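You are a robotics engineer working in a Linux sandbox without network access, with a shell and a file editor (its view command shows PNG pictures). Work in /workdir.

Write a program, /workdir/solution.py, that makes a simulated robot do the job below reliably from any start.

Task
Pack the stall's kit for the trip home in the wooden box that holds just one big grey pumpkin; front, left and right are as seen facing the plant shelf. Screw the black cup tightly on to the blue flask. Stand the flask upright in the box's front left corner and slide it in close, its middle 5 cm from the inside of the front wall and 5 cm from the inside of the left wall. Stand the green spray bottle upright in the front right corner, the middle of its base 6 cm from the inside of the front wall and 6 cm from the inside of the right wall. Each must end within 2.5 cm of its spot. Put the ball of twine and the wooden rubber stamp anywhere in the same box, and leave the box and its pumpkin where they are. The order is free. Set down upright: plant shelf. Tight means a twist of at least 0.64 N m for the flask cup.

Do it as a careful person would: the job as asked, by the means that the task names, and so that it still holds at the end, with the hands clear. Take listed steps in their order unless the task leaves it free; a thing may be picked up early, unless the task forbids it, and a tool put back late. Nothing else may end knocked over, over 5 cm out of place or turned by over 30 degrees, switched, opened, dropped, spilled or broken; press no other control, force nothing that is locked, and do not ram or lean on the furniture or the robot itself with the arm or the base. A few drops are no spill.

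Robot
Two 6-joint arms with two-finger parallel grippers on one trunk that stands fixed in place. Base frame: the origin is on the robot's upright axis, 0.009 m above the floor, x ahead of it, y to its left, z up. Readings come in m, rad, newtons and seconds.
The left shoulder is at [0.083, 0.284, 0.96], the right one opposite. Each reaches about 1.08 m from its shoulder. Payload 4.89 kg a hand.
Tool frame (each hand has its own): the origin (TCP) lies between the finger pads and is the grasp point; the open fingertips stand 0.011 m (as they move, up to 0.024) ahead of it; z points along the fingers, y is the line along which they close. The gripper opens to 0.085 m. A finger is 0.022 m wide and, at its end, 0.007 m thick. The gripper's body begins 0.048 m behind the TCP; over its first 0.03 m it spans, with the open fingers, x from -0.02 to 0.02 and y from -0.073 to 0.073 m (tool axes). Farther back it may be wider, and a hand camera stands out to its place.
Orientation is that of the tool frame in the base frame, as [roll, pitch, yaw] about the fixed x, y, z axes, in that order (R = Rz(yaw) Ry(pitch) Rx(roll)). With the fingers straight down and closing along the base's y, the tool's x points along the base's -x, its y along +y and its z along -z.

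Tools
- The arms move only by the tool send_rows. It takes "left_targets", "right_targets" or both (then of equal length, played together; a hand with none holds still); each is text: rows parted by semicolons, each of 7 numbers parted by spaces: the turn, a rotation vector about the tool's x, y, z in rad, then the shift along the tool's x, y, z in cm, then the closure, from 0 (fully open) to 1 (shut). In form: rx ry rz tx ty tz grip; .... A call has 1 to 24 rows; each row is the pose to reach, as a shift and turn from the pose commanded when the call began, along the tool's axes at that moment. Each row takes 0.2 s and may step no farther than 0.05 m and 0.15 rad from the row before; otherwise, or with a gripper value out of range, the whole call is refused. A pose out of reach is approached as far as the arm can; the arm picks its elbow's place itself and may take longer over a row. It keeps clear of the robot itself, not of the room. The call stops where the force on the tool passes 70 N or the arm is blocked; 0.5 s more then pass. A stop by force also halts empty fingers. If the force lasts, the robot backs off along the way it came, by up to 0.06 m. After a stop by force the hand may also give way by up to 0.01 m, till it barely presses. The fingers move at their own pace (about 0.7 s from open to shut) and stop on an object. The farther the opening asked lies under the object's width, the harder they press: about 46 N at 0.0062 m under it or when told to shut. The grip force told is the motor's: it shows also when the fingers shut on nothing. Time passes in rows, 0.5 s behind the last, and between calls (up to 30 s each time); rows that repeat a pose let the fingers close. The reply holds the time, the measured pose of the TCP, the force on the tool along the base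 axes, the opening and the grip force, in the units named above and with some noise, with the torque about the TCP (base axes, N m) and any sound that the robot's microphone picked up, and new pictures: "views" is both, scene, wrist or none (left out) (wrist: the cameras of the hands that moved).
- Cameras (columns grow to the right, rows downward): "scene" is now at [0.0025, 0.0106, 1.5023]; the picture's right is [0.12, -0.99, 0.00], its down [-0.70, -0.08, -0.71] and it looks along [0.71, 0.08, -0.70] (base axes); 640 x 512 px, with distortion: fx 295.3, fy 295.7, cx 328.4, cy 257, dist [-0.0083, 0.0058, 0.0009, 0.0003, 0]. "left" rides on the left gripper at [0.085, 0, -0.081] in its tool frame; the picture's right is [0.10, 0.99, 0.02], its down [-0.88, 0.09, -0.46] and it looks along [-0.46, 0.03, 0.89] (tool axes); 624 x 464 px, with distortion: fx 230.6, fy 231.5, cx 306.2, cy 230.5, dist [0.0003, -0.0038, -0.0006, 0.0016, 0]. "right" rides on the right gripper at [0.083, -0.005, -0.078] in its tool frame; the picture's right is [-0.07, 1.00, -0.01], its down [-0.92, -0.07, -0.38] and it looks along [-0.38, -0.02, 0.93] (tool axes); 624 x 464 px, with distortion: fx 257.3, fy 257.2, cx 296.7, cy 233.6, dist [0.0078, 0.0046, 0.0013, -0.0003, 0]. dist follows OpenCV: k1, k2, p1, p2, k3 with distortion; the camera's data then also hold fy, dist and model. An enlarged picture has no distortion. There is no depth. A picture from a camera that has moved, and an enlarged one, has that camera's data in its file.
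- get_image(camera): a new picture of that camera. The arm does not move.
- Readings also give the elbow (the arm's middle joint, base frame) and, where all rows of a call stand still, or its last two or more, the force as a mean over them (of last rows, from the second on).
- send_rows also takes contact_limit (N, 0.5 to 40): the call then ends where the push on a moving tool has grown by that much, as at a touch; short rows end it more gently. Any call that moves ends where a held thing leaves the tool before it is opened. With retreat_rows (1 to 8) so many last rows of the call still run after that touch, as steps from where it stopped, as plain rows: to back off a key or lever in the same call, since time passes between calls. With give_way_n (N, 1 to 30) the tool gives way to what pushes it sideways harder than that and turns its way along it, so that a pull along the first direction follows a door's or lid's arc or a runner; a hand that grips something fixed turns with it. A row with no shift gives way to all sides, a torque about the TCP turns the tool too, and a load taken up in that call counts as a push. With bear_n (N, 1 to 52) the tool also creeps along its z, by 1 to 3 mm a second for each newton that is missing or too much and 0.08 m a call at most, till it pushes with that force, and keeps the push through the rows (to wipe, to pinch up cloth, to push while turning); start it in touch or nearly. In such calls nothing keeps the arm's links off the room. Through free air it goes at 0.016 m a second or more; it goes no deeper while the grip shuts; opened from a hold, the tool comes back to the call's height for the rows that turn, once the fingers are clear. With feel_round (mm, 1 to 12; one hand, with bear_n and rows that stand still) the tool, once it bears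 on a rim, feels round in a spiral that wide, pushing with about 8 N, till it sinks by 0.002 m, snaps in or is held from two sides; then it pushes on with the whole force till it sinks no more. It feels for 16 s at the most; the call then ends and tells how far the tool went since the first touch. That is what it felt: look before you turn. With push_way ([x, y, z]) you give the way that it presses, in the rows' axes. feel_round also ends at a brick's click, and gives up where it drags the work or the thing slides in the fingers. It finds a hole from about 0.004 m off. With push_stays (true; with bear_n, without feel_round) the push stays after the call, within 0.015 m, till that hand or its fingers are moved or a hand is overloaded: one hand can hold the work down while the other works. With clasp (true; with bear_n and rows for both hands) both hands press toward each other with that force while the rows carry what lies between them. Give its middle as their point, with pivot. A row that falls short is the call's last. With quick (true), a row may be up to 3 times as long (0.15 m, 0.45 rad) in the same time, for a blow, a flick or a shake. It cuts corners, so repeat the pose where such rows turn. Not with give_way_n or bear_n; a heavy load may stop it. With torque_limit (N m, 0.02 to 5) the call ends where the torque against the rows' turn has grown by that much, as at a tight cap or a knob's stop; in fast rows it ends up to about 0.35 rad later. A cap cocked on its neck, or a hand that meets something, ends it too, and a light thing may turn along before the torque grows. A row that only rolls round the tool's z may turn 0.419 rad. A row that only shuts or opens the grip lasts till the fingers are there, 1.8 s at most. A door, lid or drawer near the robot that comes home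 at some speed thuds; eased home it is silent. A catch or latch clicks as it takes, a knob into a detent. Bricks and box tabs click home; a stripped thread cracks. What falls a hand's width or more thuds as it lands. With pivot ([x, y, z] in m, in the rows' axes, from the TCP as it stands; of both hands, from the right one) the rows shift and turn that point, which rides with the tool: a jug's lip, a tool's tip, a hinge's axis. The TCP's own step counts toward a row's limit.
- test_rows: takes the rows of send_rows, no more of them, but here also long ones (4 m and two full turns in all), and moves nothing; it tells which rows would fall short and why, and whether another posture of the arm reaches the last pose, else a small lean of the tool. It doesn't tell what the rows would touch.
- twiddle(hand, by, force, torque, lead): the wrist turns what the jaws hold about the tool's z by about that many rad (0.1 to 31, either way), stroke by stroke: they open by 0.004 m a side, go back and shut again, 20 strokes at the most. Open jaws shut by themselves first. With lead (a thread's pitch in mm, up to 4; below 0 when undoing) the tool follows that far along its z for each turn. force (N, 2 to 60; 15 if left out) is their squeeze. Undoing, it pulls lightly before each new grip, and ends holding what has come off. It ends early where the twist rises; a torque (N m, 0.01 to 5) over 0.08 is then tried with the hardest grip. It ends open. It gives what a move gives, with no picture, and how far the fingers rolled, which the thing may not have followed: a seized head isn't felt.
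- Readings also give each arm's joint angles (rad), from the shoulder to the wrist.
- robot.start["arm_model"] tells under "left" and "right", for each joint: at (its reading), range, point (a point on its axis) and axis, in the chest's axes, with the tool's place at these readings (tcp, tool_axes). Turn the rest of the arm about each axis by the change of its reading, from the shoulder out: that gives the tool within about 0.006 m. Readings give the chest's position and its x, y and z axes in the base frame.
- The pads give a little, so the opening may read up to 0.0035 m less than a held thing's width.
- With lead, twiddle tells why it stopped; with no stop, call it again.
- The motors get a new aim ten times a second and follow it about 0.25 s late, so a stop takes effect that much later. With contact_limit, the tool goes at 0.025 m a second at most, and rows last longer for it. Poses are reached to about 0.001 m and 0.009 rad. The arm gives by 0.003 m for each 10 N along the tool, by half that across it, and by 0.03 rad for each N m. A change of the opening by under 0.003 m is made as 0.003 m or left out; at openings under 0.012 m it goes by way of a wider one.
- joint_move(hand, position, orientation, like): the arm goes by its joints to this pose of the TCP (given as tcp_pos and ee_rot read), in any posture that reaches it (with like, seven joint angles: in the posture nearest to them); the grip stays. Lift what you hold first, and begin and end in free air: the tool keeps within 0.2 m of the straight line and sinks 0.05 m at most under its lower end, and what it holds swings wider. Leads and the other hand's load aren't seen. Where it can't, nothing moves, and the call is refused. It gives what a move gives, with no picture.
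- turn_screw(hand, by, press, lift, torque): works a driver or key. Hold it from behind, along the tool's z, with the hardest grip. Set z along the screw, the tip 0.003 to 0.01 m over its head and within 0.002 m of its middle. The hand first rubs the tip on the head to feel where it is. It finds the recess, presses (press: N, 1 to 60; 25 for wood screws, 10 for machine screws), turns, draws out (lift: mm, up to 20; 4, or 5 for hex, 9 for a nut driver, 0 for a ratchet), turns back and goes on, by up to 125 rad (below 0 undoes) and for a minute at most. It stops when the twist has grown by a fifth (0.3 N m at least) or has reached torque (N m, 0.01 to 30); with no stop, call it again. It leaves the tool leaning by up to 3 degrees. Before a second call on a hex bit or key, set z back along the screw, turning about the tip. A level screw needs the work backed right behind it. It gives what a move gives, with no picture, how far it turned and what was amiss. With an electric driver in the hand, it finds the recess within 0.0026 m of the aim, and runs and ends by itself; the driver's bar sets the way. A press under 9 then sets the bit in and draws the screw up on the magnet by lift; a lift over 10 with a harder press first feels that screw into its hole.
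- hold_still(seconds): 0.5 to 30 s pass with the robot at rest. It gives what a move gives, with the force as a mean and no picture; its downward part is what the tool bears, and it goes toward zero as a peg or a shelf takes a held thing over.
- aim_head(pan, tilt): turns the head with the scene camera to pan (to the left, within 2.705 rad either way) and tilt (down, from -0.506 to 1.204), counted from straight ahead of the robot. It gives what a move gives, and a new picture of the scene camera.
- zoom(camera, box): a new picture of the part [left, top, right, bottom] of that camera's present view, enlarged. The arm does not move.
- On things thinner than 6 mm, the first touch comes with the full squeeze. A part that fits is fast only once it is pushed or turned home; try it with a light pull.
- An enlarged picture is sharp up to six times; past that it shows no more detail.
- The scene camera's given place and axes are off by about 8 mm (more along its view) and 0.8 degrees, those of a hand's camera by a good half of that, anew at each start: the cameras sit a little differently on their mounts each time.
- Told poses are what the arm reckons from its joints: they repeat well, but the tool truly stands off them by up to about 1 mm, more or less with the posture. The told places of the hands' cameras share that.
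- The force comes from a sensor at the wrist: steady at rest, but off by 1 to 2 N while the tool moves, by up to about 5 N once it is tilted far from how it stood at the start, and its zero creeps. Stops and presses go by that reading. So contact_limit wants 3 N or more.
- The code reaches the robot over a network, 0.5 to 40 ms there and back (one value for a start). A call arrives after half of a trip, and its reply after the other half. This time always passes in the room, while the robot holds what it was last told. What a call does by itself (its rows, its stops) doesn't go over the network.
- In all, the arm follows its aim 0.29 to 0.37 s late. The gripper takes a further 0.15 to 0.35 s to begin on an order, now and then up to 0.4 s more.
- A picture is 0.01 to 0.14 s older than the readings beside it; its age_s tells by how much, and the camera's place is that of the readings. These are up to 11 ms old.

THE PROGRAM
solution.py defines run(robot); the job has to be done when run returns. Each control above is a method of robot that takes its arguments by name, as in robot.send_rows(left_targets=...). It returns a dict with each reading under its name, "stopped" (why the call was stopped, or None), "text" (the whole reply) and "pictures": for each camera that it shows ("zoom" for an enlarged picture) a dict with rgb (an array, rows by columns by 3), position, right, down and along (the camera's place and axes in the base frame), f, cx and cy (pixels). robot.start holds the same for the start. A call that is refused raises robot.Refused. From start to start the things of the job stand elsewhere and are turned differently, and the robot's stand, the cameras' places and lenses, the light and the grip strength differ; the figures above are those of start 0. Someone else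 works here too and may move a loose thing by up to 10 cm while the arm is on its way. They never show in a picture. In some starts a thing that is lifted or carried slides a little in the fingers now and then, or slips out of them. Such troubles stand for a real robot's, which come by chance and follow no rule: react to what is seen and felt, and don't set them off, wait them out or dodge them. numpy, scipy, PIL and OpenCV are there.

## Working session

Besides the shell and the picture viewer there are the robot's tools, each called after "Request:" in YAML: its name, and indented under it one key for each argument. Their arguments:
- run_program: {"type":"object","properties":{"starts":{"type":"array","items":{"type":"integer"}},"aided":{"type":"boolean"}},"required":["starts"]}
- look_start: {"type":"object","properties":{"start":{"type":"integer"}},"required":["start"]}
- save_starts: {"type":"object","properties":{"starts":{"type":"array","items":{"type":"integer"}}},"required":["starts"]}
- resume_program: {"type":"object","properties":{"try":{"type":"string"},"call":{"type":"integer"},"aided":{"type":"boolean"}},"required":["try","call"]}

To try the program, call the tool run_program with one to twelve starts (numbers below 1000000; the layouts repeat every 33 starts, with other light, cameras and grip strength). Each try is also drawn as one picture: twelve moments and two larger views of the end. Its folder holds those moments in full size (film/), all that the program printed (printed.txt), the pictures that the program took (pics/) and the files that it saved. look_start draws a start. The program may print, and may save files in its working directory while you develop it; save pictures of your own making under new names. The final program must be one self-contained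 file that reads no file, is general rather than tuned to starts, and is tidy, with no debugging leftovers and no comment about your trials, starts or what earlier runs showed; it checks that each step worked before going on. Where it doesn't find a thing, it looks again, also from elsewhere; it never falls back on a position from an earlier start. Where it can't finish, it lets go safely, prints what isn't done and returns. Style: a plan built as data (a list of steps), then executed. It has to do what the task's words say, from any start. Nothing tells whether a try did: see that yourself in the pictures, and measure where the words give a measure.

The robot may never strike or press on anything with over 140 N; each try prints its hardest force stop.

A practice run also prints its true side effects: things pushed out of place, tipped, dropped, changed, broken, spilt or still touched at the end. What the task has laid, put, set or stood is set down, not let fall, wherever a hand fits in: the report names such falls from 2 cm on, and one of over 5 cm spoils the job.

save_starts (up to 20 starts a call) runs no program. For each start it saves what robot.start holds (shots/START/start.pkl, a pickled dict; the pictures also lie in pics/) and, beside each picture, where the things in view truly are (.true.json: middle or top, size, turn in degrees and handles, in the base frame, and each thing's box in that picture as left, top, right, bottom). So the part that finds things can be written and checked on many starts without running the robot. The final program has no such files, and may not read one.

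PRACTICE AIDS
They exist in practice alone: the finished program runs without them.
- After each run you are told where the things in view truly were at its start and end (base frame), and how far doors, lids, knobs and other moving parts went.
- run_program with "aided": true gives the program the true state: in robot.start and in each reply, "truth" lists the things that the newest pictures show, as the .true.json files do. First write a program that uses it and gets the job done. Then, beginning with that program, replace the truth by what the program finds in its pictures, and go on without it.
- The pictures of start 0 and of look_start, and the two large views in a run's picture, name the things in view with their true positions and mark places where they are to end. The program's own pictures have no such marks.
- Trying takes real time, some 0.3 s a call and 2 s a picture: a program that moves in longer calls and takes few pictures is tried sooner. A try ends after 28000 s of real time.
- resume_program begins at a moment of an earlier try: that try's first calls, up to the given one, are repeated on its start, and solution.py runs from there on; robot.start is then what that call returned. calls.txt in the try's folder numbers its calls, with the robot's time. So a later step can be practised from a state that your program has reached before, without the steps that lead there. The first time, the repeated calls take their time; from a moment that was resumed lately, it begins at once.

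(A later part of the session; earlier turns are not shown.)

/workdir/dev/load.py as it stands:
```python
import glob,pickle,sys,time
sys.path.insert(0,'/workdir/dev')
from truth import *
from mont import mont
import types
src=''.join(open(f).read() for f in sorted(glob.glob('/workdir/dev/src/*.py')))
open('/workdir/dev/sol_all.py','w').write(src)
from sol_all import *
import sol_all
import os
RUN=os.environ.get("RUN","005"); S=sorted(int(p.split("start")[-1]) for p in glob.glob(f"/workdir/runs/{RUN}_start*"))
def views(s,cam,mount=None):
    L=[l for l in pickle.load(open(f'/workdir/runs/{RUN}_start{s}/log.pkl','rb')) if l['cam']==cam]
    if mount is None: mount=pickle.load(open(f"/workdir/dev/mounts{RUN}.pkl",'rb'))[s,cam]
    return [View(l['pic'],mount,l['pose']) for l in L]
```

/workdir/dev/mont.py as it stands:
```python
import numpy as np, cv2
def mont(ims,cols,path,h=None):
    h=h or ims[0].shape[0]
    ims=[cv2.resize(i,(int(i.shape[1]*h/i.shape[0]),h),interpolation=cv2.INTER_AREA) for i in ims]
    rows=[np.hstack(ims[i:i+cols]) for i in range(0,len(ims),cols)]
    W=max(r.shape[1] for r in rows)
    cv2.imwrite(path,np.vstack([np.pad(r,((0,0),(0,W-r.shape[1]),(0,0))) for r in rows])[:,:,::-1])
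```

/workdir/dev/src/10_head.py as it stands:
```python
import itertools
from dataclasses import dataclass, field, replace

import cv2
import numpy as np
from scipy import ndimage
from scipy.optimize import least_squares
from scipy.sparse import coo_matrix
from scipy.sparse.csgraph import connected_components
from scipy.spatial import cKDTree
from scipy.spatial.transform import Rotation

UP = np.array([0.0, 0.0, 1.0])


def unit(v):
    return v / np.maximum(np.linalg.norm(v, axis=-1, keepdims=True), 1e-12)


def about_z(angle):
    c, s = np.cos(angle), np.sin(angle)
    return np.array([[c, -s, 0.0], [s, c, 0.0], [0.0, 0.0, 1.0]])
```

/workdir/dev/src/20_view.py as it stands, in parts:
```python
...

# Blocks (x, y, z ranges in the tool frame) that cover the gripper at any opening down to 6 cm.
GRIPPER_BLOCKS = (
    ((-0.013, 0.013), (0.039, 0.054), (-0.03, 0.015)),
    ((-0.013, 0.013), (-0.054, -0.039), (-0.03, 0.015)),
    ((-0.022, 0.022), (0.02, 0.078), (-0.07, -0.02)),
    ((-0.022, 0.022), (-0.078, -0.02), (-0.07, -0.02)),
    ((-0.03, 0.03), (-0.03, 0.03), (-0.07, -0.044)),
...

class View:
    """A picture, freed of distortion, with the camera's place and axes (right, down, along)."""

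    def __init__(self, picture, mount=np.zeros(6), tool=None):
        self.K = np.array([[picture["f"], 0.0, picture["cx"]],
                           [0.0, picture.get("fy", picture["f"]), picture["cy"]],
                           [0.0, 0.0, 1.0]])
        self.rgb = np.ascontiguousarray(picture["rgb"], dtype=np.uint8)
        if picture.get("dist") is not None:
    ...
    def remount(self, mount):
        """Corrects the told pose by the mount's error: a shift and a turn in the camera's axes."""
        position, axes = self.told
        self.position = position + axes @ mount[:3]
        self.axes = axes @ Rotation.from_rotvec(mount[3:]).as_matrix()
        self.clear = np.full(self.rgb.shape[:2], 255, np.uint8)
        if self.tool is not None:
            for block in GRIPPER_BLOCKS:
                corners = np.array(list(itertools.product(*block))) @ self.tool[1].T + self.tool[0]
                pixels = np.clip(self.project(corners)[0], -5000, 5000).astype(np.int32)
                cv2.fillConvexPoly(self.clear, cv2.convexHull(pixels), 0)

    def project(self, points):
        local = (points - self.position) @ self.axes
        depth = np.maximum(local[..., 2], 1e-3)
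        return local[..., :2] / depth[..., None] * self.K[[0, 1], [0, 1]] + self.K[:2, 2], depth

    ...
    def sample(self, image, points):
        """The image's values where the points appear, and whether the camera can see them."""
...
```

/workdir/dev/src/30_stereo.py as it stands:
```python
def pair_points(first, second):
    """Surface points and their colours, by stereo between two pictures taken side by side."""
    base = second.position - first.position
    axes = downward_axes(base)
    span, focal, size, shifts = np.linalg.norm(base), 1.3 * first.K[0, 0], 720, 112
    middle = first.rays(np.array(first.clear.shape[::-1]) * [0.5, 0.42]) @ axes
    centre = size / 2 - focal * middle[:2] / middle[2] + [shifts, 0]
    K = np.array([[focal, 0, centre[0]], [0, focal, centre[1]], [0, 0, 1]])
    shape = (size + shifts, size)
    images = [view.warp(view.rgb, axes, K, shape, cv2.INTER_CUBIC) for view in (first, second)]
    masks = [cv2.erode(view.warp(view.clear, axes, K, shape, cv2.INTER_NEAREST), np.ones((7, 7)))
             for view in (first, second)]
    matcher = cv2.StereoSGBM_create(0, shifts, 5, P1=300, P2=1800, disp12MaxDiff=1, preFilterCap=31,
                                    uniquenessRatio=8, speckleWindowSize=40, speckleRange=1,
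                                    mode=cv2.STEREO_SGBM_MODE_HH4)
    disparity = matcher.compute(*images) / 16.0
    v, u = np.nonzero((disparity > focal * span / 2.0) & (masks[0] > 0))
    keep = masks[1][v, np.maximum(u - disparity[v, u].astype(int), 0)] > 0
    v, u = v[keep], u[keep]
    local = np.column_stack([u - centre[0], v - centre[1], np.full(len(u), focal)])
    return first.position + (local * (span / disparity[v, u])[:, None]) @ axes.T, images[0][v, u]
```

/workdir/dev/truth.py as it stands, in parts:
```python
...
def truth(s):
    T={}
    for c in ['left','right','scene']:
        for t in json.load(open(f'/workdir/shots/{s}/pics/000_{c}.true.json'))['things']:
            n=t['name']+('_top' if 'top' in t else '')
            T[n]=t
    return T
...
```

View /workdir/dev/a.png

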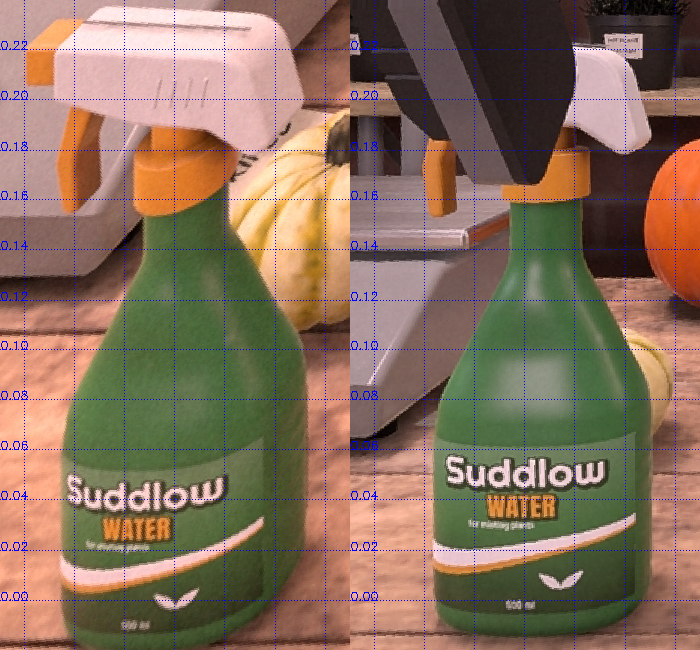

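```bash
cd /workdir/dev
python3 - <<'E'
import re
s=open('src/20_view.py').read()
a=s.index('# Blocks (x, y, z'); b=s.index('class View')
s=s[:a]+'''def gripper_blocks(opening):
    """Corners, in the tool frame, of blocks that cover what a hand camera sees of its gripper."""
    half = opening / 2
    blocks = [((-0.03, 0.03), (-0.03, 0.03), (-0.07, -0.044))]
    for side in (-1, 1):
        blocks.append(((-0.013, 0.013), (side * (half - 0.003), side * (half + 0.012)), (-0.03, 0.019)))
        blocks.append(((-0.022, 0.022), (side * 0.02, side * 0.078), (-0.07, -0.018)))
    return [np.array(list(itertools.product(*block))) for block in blocks]


'''+s[b:]
s=s.replace('''            for block in GRIPPER_BLOCKS:
                corners = np.array(list(itertools.product(*block))) @ self.tool[1].T + self.tool[0]
                pixels = np.clip(self.project(corners)[0], -5000, 5000).astype(np.int32)
                cv2.fillConvexPoly(self.clear, cv2.convexHull(pixels), 0)
''','''            tcp, tool_axes, opening = self.tool
            for corners in gripper_blocks(opening):
                pixels = np.clip(self.project(corners @ tool_axes.T + tcp)[0], -5000, 5000)
                cv2.fillConvexPoly(self.clear, cv2.convexHull(pixels.astype(np.int32)), 0)
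''')
open('src/20_view.py','w').write(s)
s=open('src/30_stereo.py').read()
s=s.replace('1.3 * first.K[0, 0], 720, 112','330.0, 720, 128')
s+='''

@dataclass
class Look:
    """Pictures and the coloured surface points that they show."""
    views: list
    points: np.ndarray
    colours: np.ndarray

    @classmethod
    def from_triangle(cls, views):
        """Keeps the points on whose depth two stereo pairs of three pictures agree."""
        first = views[0]
        points, colours = pair_points(first, views[1])
        pixels, depths = first.project(pair_points(first, views[2])[0])
        other = np.zeros(first.clear.shape)
        u, v = np.clip(np.rint(pixels).astype(int), 0, np.array(other.shape[::-1]) - 1).T
        other[v, u] = depths
        second_depth, seen = first.sample(other, points)
        depth = first.project(points)[1]
        keep = seen & (np.abs(second_depth - depth) < 0.02 * depth)
        stretch = (1 + second_depth[keep] / depth[keep]) / 2
        points = first.position + (points[keep] - first.position) * stretch[:, None]
        return cls(views, points.astype(np.float32), colours[keep])

    @classmethod
    def joined(cls, looks):
        return cls([view for look in looks for view in look.views],
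                   np.concatenate([look.points for look in looks]),
                   np.concatenate([look.colours for look in looks]))


def ramp(value, zero, one):
    return np.clip((value - zero) / (one - zero), 0.0, 1.0)


def likeness(colour, rgb, white):
    """How well each pixel matches a named colour, from 0 to 1; white is the camera's colour cast."""
    balanced = (rgb.reshape(1, -1, 3) / (255.0 * white)).astype(np.float32)
    hue, sat, val = cv2.cvtColor(balanced, cv2.COLOR_RGB2HSV)[0].T
    if colour == "blue":
        match = ramp(np.abs(hue - 220), 45, 25) * ramp(sat, 0.22, 0.45) * ramp(val, 0.05, 0.12)
    elif colour == "green":
        match = ramp(np.abs(hue - 122), 55, 35) * ramp(sat, 0.15, 0.35) * ramp(val, 0.05, 0.12)
    elif colour == "black":
        match = ramp(val, 0.55, 0.25) * ramp(sat * val, 0.17, 0.07)
    else:
        match = ramp(np.abs(hue - 38), 45, 30) * ramp(sat, 0.06, 0.14) * ramp(sat, 0.72, 0.6)
    return match.reshape(rgb.shape[:-1])
'''
open('src/30_stereo.py','w').write(s)
E
cat > src/15_things.py <<'E'


# ---------------------------------------------------------------- the things

@dataclass(frozen=True, eq=False)
class Kind:
    """What a thing looks like. Parts are convex stacks of rings (height, half length, half width)."""
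    name: str
    colour: str
    parts: tuple
    other_parts: tuple = ()


FLASK_BODY = ((0.014, 0.0375, 0.0375), (0.19, 0.0375, 0.0375), (0.197, 0.032, 0.032))
FLASK_NECK = ((0.197, 0.0285, 0.0285), (0.251, 0.0285, 0.0285))
FLASK_FOOT = ((0.0, 0.038, 0.038), (0.014, 0.038, 0.038))
CUP_SHELL = ((0.001, 0.037, 0.037), (0.058, 0.033, 0.033), (0.064, 0.0305, 0.0305), (0.066, 0.026, 0.026))
CUP_SEAT = 0.199

FLASK = Kind("flask", "blue", (FLASK_BODY, FLASK_NECK), (FLASK_FOOT,))
CUP = Kind("cup", "black", (CUP_SHELL,))
SPRAY = Kind("spray bottle", "green",
             (((0.002, 0.04, 0.023), (0.01, 0.043, 0.026), (0.075, 0.043, 0.026), (0.095, 0.037, 0.024),
               (0.138, 0.015, 0.015)),
              ((0.138, 0.014, 0.014), (0.162, 0.014, 0.014))),
             (((0.162, 0.017, 0.017), (0.181, 0.017, 0.017)), ((0.181, 0.057, 0.013), (0.225, 0.057, 0.013))))
TWINE = Kind("ball of twine", "tan",
             (tuple((0.0342 * (1 - np.cos(a)), 0.036 * np.sin(a), 0.036 * np.sin(a))
                    for a in np.linspace(0.05, np.pi - 0.05, 9)),))
STAMP = Kind("rubber stamp", "tan",
             (((0.0, 0.031, 0.016), (0.018, 0.031, 0.016)),
              ((0.018, 0.008, 0.008), (0.062, 0.0155, 0.0155), (0.073, 0.011, 0.011), (0.078, 0.003, 0.003))))


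def ring_points(rings, count=36):
    """Points round each ring, as an array of rings by count by 3. Oblong rings are a little boxy."""
    angle = np.linspace(0, 2 * np.pi, count, endpoint=False)
    points = []
    for height, long, wide in rings:
        power = 2.0 if long < 1.2 * wide else 2.6
        norm = (np.abs(np.cos(angle)) ** power + np.abs(np.sin(angle)) ** power) ** (1 / power)
        points.append(np.column_stack([long * np.cos(angle) / norm, wide * np.sin(angle) / norm,
                                       np.full(count, height)]))
    return np.array(points)


@dataclass(frozen=True, eq=False)
class Thing:
    """A thing as last seen: the middle of its foot, its axes (z from foot to top) and its scale."""
    kind: Kind
    foot: np.ndarray
    axes: np.ndarray
    scale: float = 1.0

    @property
    def upright(self):
        return self.axes[2, 2] > 0.95

    def place(self, local):
        return self.foot + self.scale * np.asarray(local) @ self.axes.T

    def surface(self, spacing):
        points = []
        for part in map(np.array, self.kind.parts + self.kind.other_parts):
            heights = np.union1d(np.arange(part[0, 0], part[-1, 0], spacing), part[:, 0])
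            rings = zip(heights, *(np.interp(heights, part[:, 0], part[:, k]) for k in (1, 2)))
            points.append(ring_points(rings, int(0.24 / spacing)).reshape(-1, 3))
        return self.place(np.concatenate(points))
E
cat > src/40_room.py <<'E'


# ---------------------------------------------------------------- the room

CELL = 0.005
MAP_ORIGIN = np.array([0.15, -0.95])
MAP_SHAPE = (260, 400)
BOX_LENGTH, BOX_WIDTH, BOX_DEPTH = 0.483, 0.311, 0.125
BOX_END_WALL, BOX_SIDE_WALL = 0.016, 0.01


def cells(xy):
    index = np.clip(np.rint((xy[..., :2] - MAP_ORIGIN) / CELL).astype(int), 0, np.array(MAP_SHAPE) - 1)
    return index[..., 0], index[..., 1]


CELL_PLACES = MAP_ORIGIN + CELL * np.stack(np.indices(MAP_SHAPE), -1)


def top_heights(points):
    """The highest well-supported point over each map cell; -1 where there is none."""
    points = points[(points[:, 2] > 0.4) & (points[:, 2] < 1.3)]
    index = (*cells(points), ((points[:, 2] - 0.4) / (2 * CELL)).astype(int))
    filled = np.zeros((*MAP_SHAPE, 91), np.float32)
    filled[index] = 1
    points = points[ndimage.uniform_filter(filled, (5, 5, 3))[index] * 75 > 6.5]
    tops = np.full(MAP_SHAPE, -1.0, np.float32)
    np.maximum.at(tops, cells(points), points[:, 2])
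    tops[[0, -1]] = tops[:, [0, -1]] = -1.0
    return tops


def flat_levels(points):
    """Heights at which many points lie, the most common first."""
    counts, edges = np.histogram(points[:, 2], np.arange(0.45, 1.1, 0.002))
    counts = ndimage.gaussian_filter1d(counts.astype(float), 2)
    peaks = np.nonzero((counts == ndimage.maximum_filter1d(counts, 15)) & (counts > 0.1 * counts.max()))[0]
    return [float(np.median(points[np.abs(points[:, 2] - edges[k]) < 0.01, 2]))
            for k in peaks[np.argsort(-counts[peaks])]]


@dataclass(frozen=True)
class Box:
    """The box, by the middle of its front wall's inside foot; x runs to the back, y to the left."""
    origin: np.ndarray
    yaw: float
    width: float

    def local(self, xy):
        return (xy[..., :2] - self.origin[:2]) @ about_z(self.yaw)[:2, :2]

    def spot(self, back, left):
        return self.origin + about_z(self.yaw) @ [back, left, 0.0]

    def inset(self, xy):
        """How far a place lies inside the nearest wall."""
        back, left = np.moveaxis(self.local(xy), -1, 0)
        return np.minimum(np.minimum(back, BOX_LENGTH - back), self.width / 2 - np.abs(left))


def find_box(points):
    """The box whose floor is bare but for one big thing: a rim round a mostly flat, low bottom."""
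    tops = top_heights(points)[::2, ::2]
    offsets = 2 * CELL * (np.stack(np.indices((111, 111)), -1) - 55)
    best, best_score = None, 1.0
    for level in flat_levels(points)[:3]:
        bottom = (np.abs(tops - level) < 0.015).astype(np.float32)
        rim = (np.abs(cv2.dilate(tops, np.ones((2, 2))) - level - BOX_DEPTH) < 0.03).astype(np.float32)
        for yaw in np.radians(np.arange(-30, 31, 2)):
            inset = Box(np.zeros(3), yaw, BOX_WIDTH).inset(offsets)
            score = sum(cv2.filter2D(image, -1, mask / mask.sum(), borderType=cv2.BORDER_CONSTANT)
                        for image, mask in ((bottom, inset > 0.01), (rim, np.abs(inset + 0.005) < 0.006)))
            i, j = np.unravel_index(score.argmax(), score.shape)
            if score[i, j] > best_score:
                best, best_score = Box(np.append(CELL_PLACES[2 * i, 2 * j], level), yaw, BOX_WIDTH), score[i, j]
    return best and fit_walls(best, points)


def fit_walls(box, points):
    """Fits the box's front and side walls to the points on their faces."""
    inset, height = box.inset(points), points[:, 2] - box.origin[2]
    floor = np.median(points[(inset > 0.03) & (np.abs(height) < 0.015), 2])
    walls = points[(inset < 0.02) & (inset > -0.03) & (height > 0.02) & (height < BOX_DEPTH + 0.01)]
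    walls = walls[box.local(walls)[:, 0] < 0.7 * BOX_LENGTH]
    walls = walls[np.unique(np.rint(walls / 0.003), axis=0, return_index=True)[1]]
    on_rim = walls[:, 2] - floor > BOX_DEPTH - 0.008

    def misses(values):
        back, left = Box(np.array([*values[:2], floor]), *values[2:]).local(walls).T
        front = np.abs(back + BOX_END_WALL / 2) - np.where(on_rim, 0.0, BOX_END_WALL / 2)
        side = np.abs(left) - values[3] / 2 - np.where(on_rim, BOX_SIDE_WALL / 2, 0.0)
        return np.where(np.abs(front) < np.abs(side), front, side)

    values = least_squares(misses, [*box.origin[:2], box.yaw, box.width], loss="soft_l1", f_scale=0.004).x
    return Box(np.array([*values[:2], floor]), *values[2:])


class Room:
    """What is known of the work place: table, box, a map of heights, and where the things are."""

    def __init__(self, points):
        levels = flat_levels(points)
        if not levels:
            raise Mishap("the table was not seen")
        self.table = levels[0]
        self.heights = np.full(MAP_SHAPE, -1.0, np.float32)
        self.on_table = np.zeros(MAP_SHAPE, bool)
        self.box = None
        self.things = {}
        self.absorb(points)

    def absorb(self, points):
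        """Raises the map to what was seen, and lowers it where bare ground has come into view."""
        tops = top_heights(points)
        bare = np.abs(tops - self.ground(CELL_PLACES)) < 0.012
        self.heights = np.where(bare, tops, np.maximum(self.heights, tops))
        level = cv2.morphologyEx((np.abs(self.heights - self.table) < 0.012).astype(np.uint8),
                                 cv2.MORPH_CLOSE, np.ones((3, 3)))
        patches, count = ndimage.label(cv2.morphologyEx(level, cv2.MORPH_OPEN, np.ones((7, 7))))
        if count:
            largest = patches == np.bincount(patches.ravel())[1:].argmax() + 1
            outline = cv2.boxPoints(cv2.minAreaRect(cv2.findNonZero(largest.astype(np.uint8))))
            top = cv2.fillConvexPoly(np.zeros(MAP_SHAPE, np.uint8), outline.astype(np.int32), 1)
            self.on_table = cv2.dilate(top, np.ones((13, 13))) > 0

    def ground(self, xy):
        """The height of the table or of the box's floor at these places; NaN elsewhere."""
        height = np.where(self.on_table[cells(xy)], self.table, np.nan)
        if self.box is not None:
            inset = self.box.inset(xy)
            height = np.where(inset > 0.008, self.box.origin[2], np.where(inset > -0.04, np.nan, height))
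        return height
E
cat > src/50_find.py <<'E'


# ---------------------------------------------------------------- finding the things

def outline(thing, view):
    """Points on the outline of the thing's coloured parts, and their outward normals in the picture."""
    hulls = []
    for part in thing.kind.parts:
        points = thing.place(ring_points(part).reshape(-1, 3))
        pixels = np.clip(view.project(points)[0], -3000, 3000).astype(np.float32)
        order = cv2.convexHull(pixels, returnPoints=False).ravel()
        hulls.append((points[order], pixels[order]))
    all_points, all_normals = [], []
    for points, pixels in hulls:
        loop = np.vstack([points, points[:1]])
        run = np.append(0, np.cumsum(np.linalg.norm(np.diff(loop, axis=0), axis=1)))
        marks = np.arange(0, run[-1], 0.004)
        samples = np.column_stack([np.interp(marks, run, loop[:, k]) for k in range(3)])
        along = (np.roll(pixels, -1, 0) - pixels)[np.searchsorted(run, marks, "right") - 1]
        free = np.array([all(cv2.pointPolygonTest(other, tuple(pixel), True) < -2
                             for _, other in hulls if other is not pixels)
                         for pixel in view.project(samples)[0]], bool)
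        all_points.append(samples[free])
        all_normals.append(unit(along[free, ::-1] * [1, -1]))
    return np.concatenate(all_points), np.concatenate(all_normals)


def nearest_edges(view, match, points, normals, reach):
    """Where the colour ends, looking along each normal, and how sharply it does so."""
    pixels, depth = view.project(points)
    span = int(np.clip(reach * view.K[0, 0] / np.median(depth), 3, 40))
    steps = np.arange(-span - 2, span + 2.1, 0.5)
    grid = (pixels[:, None] + steps[:, None] * normals[:, None]).astype(np.float32)
    inside, colour = (cv2.remap(image, grid, None, cv2.INTER_LINEAR, borderMode=cv2.BORDER_REPLICATE)
                      for image in (match, view.rgb))
    drop = np.clip(inside[:, :-8] - inside[:, 8:], 0, 0.6)
    change = np.linalg.norm(colour[:, 2:-6].astype(float) - colour[:, 6:-2], axis=2)
    best = (drop * change).argmax(1)
    return pixels + steps[4:-4][best, None] * normals, drop[np.arange(len(best)), best]


def fit_outline(thing, views, white, free="xy", reach=0.016):
    """Moves the thing till its outline lies on the colour's edges. Also gives the share that fits."""
    slots = ["xyztsp".index(letter) for letter in free]
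    matches = [likeness(thing.kind.colour, view.rgb, white) for view in views]

    def moved(values):
        change = np.zeros(6)
        change[slots] = values
        return replace(thing, foot=thing.foot + change[:3], scale=thing.scale + 10 * change[4],
                       axes=about_z(20 * change[3]) @ thing.axes)

    def misses(values):
        trial = moved(values)
        parts = [0.05 * values]
        for view, local, normals, edges in found:
            pixels, depth = view.project(trial.place(local))
            parts.append(np.sum((pixels - edges) * normals, 1) * depth / view.K[0, 0])
        return np.concatenate(parts)

    for search in (reach, reach, reach / 2, 0.004, 0.003):
        found, total = [], 0
        for view, match in zip(views, matches):
            points, normals = outline(thing, view)
            seen = view.sample(match, points)[1]
            if seen.sum() > 10:
                edges, drop = nearest_edges(view, match, points[seen], normals[seen], search)
                local = (points[seen] - thing.foot) @ thing.axes / thing.scale
                found.append((view, local[drop > 0.2], normals[seen][drop > 0.2], edges[drop > 0.2]))
                total += seen.sum()
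        if sum(len(entry[1]) for entry in found) < 12:
            return thing, 0.0
        result = least_squares(misses, np.zeros(len(slots)), loss="cauchy", f_scale=search / 4, x_scale=0.01)
        thing = moved(result.x)
    return thing, np.sum(np.abs(result.fun[len(slots):]) < 0.0022) / total


def heaps(points, spread):
    """Places over which the points heap up, the densest first."""
    covered = np.zeros(MAP_SHAPE, np.float32)
    covered[cells(points)] = 1
    density = cv2.GaussianBlur(covered, (0, 0), spread / CELL)
    peaks = (density == ndimage.maximum_filter(density, 9)) & (density > 0.12)
    return CELL_PLACES[peaks][np.argsort(-density[peaks])]


def distances(points, xy):
    return np.linalg.norm(points[..., :2] - xy[:2], axis=-1)


class Finder:
    """Finds things in one look. Its points have their height over the ground in place of z."""

    def __init__(self, room, look, white):
        self.room, self.views, self.white = room, look.views, white
        points = look.points - UP * room.ground(look.points)[:, None]
        keep = np.nonzero((points[:, 2] > -0.02) & (points[:, 2] < 0.3))[0]
        voxels = np.rint(points[keep] / 0.002).astype(np.int64) @ [1, 1 << 12, 1 << 24]
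        keep = keep[np.unique(voxels, return_index=True)[1]]
        self.points, self.colours = points[keep], look.colours[keep]

    def coloured(self, colour, low, high):
        layer = (self.points[:, 2] > low) & (self.points[:, 2] < high)
        if not layer.any():
            return self.points[layer]
        return self.points[layer][likeness(colour, self.colours[layer], self.white) > 0.5]

    def standing(self, kind, xy, yaw=0.0, scale=1.0):
        return Thing(kind, np.append(xy[:2], self.room.ground(xy)), about_z(yaw), scale)

    def nearest_views(self, xy):
        views = self.views if len(self.views) <= 6 else self.views[::3]
        return sorted(views, key=lambda view: distances(view.position, xy))[:4]

    def by_outline(self, kind, low, high, free):
        """Upright things of a plain colour that reaches from low to high."""
        points = self.coloured(kind.colour, low, high)
        for xy in heaps(points, 0.022)[:6]:
            near = points[distances(points, xy) < 0.055]
            if len(near) < 60 or np.percentile(near[:, 2], 97) < (low + high) / 2:
                continue
            middle = np.percentile(near[:, :2], [3, 97], axis=0).mean(0)
            long = np.linalg.eigh(np.cov(near[:, :2].T))[1][:, 1]
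            guess = self.standing(kind, middle, np.arctan2(long[1], long[0]))
            if np.isfinite(guess.foot[2]):
                yield fit_outline(guess, self.nearest_views(xy), self.white, free)

    def balls(self):
        """Tan domes of about the twine's size that rest on the ground."""
        tan = self.coloured("tan", 0.025, 0.09)
        for xy in heaps(tan[tan[:, 2] > 0.045], 0.014)[:12]:
            near = tan[distances(tan, xy) < 0.045]
            if len(near) < 150:
                continue

            def misses(ball, points=near):
                return np.linalg.norm((points - ball[:3]) / [1, 1, 0.95], axis=1) - ball[3]

            ball = least_squares(lambda b: np.append(misses(b), 3 * (b[2] - 0.95 * b[3])),
                                 [*xy, 0.034, 0.036], loss="soft_l1", f_scale=0.0015, x_scale=0.01).x
            around = self.points[(distances(self.points, ball) < ball[3] + 0.012) & (self.points[:, 2] > 0.025)]
            fitting = near[np.abs(misses(ball)) < 0.005]
            cover = len(set(zip(*cells(fitting)))) * CELL ** 2 / (np.pi * ball[3] ** 2)
            if 0.029 < ball[3] < 0.0425 and abs(ball[2] - 0.95 * ball[3]) < 0.009:
                yield (self.standing(TWINE, ball, scale=ball[3] / 0.036),
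                       min(cover, 1.0) * len(fitting) / max(len(around), len(fitting)))

    def knobs(self):
        """Small tan knobs as high as the stamp's, with nothing high close round them."""
        tan = self.coloured("tan", 0.045, 0.095)
        for xy in heaps(tan, 0.008)[:25]:
            near = tan[distances(tan, xy) < 0.022]
            if len(near) < 40 or not 0.066 < np.percentile(near[:, 2], 92) < 0.09:
                continue
            knob = least_squares(lambda k: np.linalg.norm(near - k, axis=1) - 0.0155, [*xy, 0.062],
                                 loss="soft_l1", f_scale=0.002, x_scale=0.01,
                                 bounds=([*(xy - 0.012), 0.057], [*(xy + 0.012), 0.067])).x
            away = distances(self.points, knob)
            high = np.sum((away < 0.038) & (self.points[:, 2] > 0.045))
            cover = len(set(zip(*cells(near)))) * CELL ** 2 / (np.pi * 0.0155 ** 2)
            block = self.points[(away < 0.036) & (np.abs(self.points[:, 2] - 0.018) < 0.007), :2] - knob[:2]
            long = np.linalg.eigh(block.T @ block)[1][:, 1]
            yield (self.standing(STAMP, knob, np.arctan2(long[1], long[0])),
                   min(cover, 1.0) * (len(near) / max(high, len(near))) ** 2)

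    def candidates(self, kind):
        if kind is TWINE:
            return self.balls()
        if kind is STAMP:
            return self.knobs()
        if kind is CUP:
            return self.by_outline(kind, 0.025, 0.08, "xy")
        if kind is SPRAY:
            return self.by_outline(kind, 0.04, 0.17, "xyt")
        return self.by_outline(kind, 0.1, 0.26, "xy")
E
cat >> src/10_head.py <<'E'


class Mishap(Exception):
    """Something did not go as planned; a fresh look and another try may mend it."""
E
sed -i 's/l\[.pose.\]) for/(*l["pose"],.085)) for/' load.py
cat > t4.py <<'E'
from load import *
np.set_printoptions(precision=1,suppress=True,linewidth=200)
NM={FLASK:'vacuum flask',CUP:'flask cup',SPRAY:'plant mister',TWINE:'twine ball',STAMP:'rubber stamp'}
def tc(T,k):
    t=T[NM[k]]; c=np.array(t['centre'][:2])
    if k is SPRAY: a=np.radians(t['yaw']); c=c+.0075*np.array([np.cos(a),np.sin(a)])
    return c
if __name__=='__main__':
 for s in S:
    T=truth(s); t=time.time()
    LK={c:Look.joined([Look.from_triangle(V[k:k+3]) for V in [views(s,c)] for k in range(0,len(V),3)]) for c in('left','right')}
    L=LK['left']; w=np.median(L.colours[abs(L.points[:,2])<.1],0); w=w/w.mean()
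    room=Room(L.points); b=room.box=find_box(LK['right'].points); bt=T['left wooden box_top']; a=np.radians(bt['yaw']+90)
    print(s,'table',round(1e3*(room.table-T['flask cup']['foot_top_z'][0]),1),'box',1e3*(b.origin-(np.array(bt['top'])+about_z(a)@[-.24,0,0])),round(np.degrees(b.yaw-a),1),round(b.width,3))
    F=Finder(room,L,w); o=''
    for k in NM:
        c=sorted(F.candidates(k),key=lambda x:-x[1])
        o+=f' | {k.name[-5:]} '+(f'{1e3*(c[0][0].foot[:2]-tc(T,k))} '+' '.join(f'{x[1]:.2f}' for x in c[:2]) if c else 'NONE')
        if c and k is SPRAY: o+=f" y{(np.degrees(np.arctan2(c[0][0].axes[1,0],c[0][0].axes[0,0]))-T[NM[k]]['yaw']+90)%180-90:.0f}"
        if c and k is TWINE: o+=f" d{72*c[0][0].scale-1e3*T[NM[k]]['size'][0]:.0f}"
    print(o,round(time.time()-t))
E
RUN=006 python3 t4.py; python3 t4.py
```

```text
0 table -1.0 box [ 2.6 -1.4  0.9] -0.0 0.311
 | flask [-0.1 -0.2] 0.70 | cup [-0.4  0.1] 0.73 0.32 | ottle [ 0.2 -1.3] 0.40 y-6 | twine [-1.1 -0.2] 0.86 d-2 | stamp [0.2 0.2] 1.00 0.34 6
7 table 0.8 box [ 3.3 -2.1 -1.6] 0.2 0.312
 | flask [0.3 0.3] 0.59 | cup [-0.4  0.9] 0.86 0.23 | ottle [-1.4  0.2] 0.45 y-2 | twine [-0.9 -0.9] 0.69 0.38 d1 | stamp [-2.2  0.5] 0.93 0.56 6
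21 table -0.6 box [ 1.2 -2.6  0.1] 0.4 0.311
 | flask [-0.2  0.1] 0.89 | cup [-0.4  0.1] 0.73 0.26 | ottle [1.9 1.1] 0.42 y-7 | twine [-1.2  0.8] 0.81 0.01 d-2 | stamp [2.4 1.2] 0.95 0.58 6
0 table -8.3 box [ 2.5 -2.7 -2.9] 0.4 0.315
 | flask [-0.1  0. ] 0.57 | cup [-0.8 -2. ] 0.45 0.26 | ottle [ 1.7 -0.7] 0.55 y-2 | twine [ 0.3 -0.7] 0.72 0.43 d-5 | stamp [ 1.8 -1.6] 0.99 0.38 6
1 table -3.0 box [ 2.3 -0.5 -5.2] 0.3 0.313
 | flask [0.1 0. ] 0.88 | cup [-0.5 -0.9] 0.73 0.31 | ottle [ 0.2 -0.2] 0.52 y-2 | twine [ 28.4 470.2] 0.19 0.07 d10 | stamp [-2.5  2. ] 0.79 0.52 5
2 table -2.0 box [ 2.6 -1.7 -2.8] -0.2 0.315
 | flask [-0.7 -0.1] 0.88 | cup [-0.6 -0.5] 0.69 0.28 | ottle [-1.2 -0.3] 0.51 y-2 | twine NONE | stamp [-1.1 -1.4] 0.96 0.66 6
4 table -1.9 box [ 2.4 -1.6  1.7] -0.2 0.311
 | flask [-1.8  0.7] 0.87 | cup [-2.  1.] 0.65 0.29 | ottle [-3.4  1. ] 0.42 y3 | twine [-1.6  1.2] 0.75 d-2 | stamp [-2.4 -2.1] 0.98 0.28 6
6 table -0.8 box [ 0.9 -1.4 -1.2] 0.1 0.314
 | flask [-0.2  0.9] 0.77 | cup [-0.3 -0.2] 0.83 0.35 | ottle [-0.8 -1.3] 0.52 y-3 | twine [-2.2  1.7] 0.64 0.20 d-5 | stamp [ 1.4 -2.2] 0.95 0.18 6
7 table -7.6 box [ 2.6 -0.8 -1.5] 0.2 0.312
 | flask [-0.1 -0.4] 0.44 | cup [-0.6  1.3] 0.54 0.21 | ottle [-1.1  1. ] 0.48 y6 | twine [0.7 0.3] 0.63 0.49 d-4 | stamp [ 1.7 -3.4] 0.85 0.60 6
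13 table -4.6 box [ 4.1 -1.1 -1.5] 0.3 0.314
 | flask [-0.6 -0.4] 0.92 | cup [ 0.5 -1.9] 0.68 0.15 | ottle [ 0.9 -3.6] 0.53 y2 | twine [-1.7 -2.2] 0.61 d1 | stamp [ 2.8 -0.3] 0.97 0.68 6
16 table -3.2 box [ 2.5 -1.  -1.6] 0.0 0.313
 | flask [-0.5  0.2] 0.88 | cup [-0.8  0.3] 0.67 0.23 | ottle [-2. -2.] 0.40 y-4 | twine [-0.2  0.1] 0.88 d-3 | stamp [ 1.5 -0.5] 0.98 0.48 6
18 table -2.7 box [ 0.2 -1.2 -2.1] -0.2 0.315
 | flask [0.  0.3] 0.84 | cup [ 0.  -0.2] 0.82 0.32 | ottle [0.7 0.3] 0.51 y-7 | twine [ 0.2 -0.5] 0.73 0.03 d-1 | stamp [-0.5 -2. ] 0.99 0.41 6
21 table -6.8 box [ 1.4 -2.8 -7.1] 0.1 0.314
 | flask [-0.1 -0.3] 0.79 | cup [-0.  -0.6] 0.55 0.32 | ottle [1.3 0.1] 0.41 y-7 | twine [6.4 5. ] 0.45 d-12 | stamp [3.9 0.6] 0.55 0.36 6
22 table -1.3 box [-0.1 -1.6 -1.1] -0.5 0.316
 | flask [-0.1 -0.3] 0.77 | cup [-0.5 -1. ] 0.72 0.24 | ottle [ 2.7 -2.5] 0.34 y11 | twine [-0.4 -0.4] 0.87 0.15 d-2 | stamp [0.7 1.3] 0.99 0.41 6
28 table -1.9 box [ 0.5  0.6 -3.3] -0.4 0.313
 | flask [-0.3 -0.1] 0.67 | cup [-0.2  0.6] 0.52 0.22 | ottle [-1.8  0. ] 0.49 y3 | twine [-0.4 -0.9] 0.82 d-1 | stamp [ 2.1 -2.6] 0.96 0.72 6
```

```bash
cd /workdir && ls dev dev/src runs | head -80
```

```text
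dev:
a.jpg
a.png
b.jpg
base0.py
load.py
m0.jpg
m1.jpg
m2.jpg
mleft0.jpg
mont.py
mounts005.pkl
mounts006.pkl
mright0.jpg
sol_all.py
src
t1.py
t2.py
t3.py
t4.py
truth.py

dev/src:
10_head.py
15_things.py
20_view.py
30_stereo.py
40_room.py
50_find.py

runs:
003_start0
004_start0
005_start0
005_start1
005_start13
005_start16
005_start18
005_start2
005_start21
005_start22
005_start28
005_start4
005_start6
005_start7
006_start0
006_start21
006_start7
007_start11
007_start15
007_start30
007_start40
007_start44
007_start48
007_start7
007_start73
007_start77
007_start81
```

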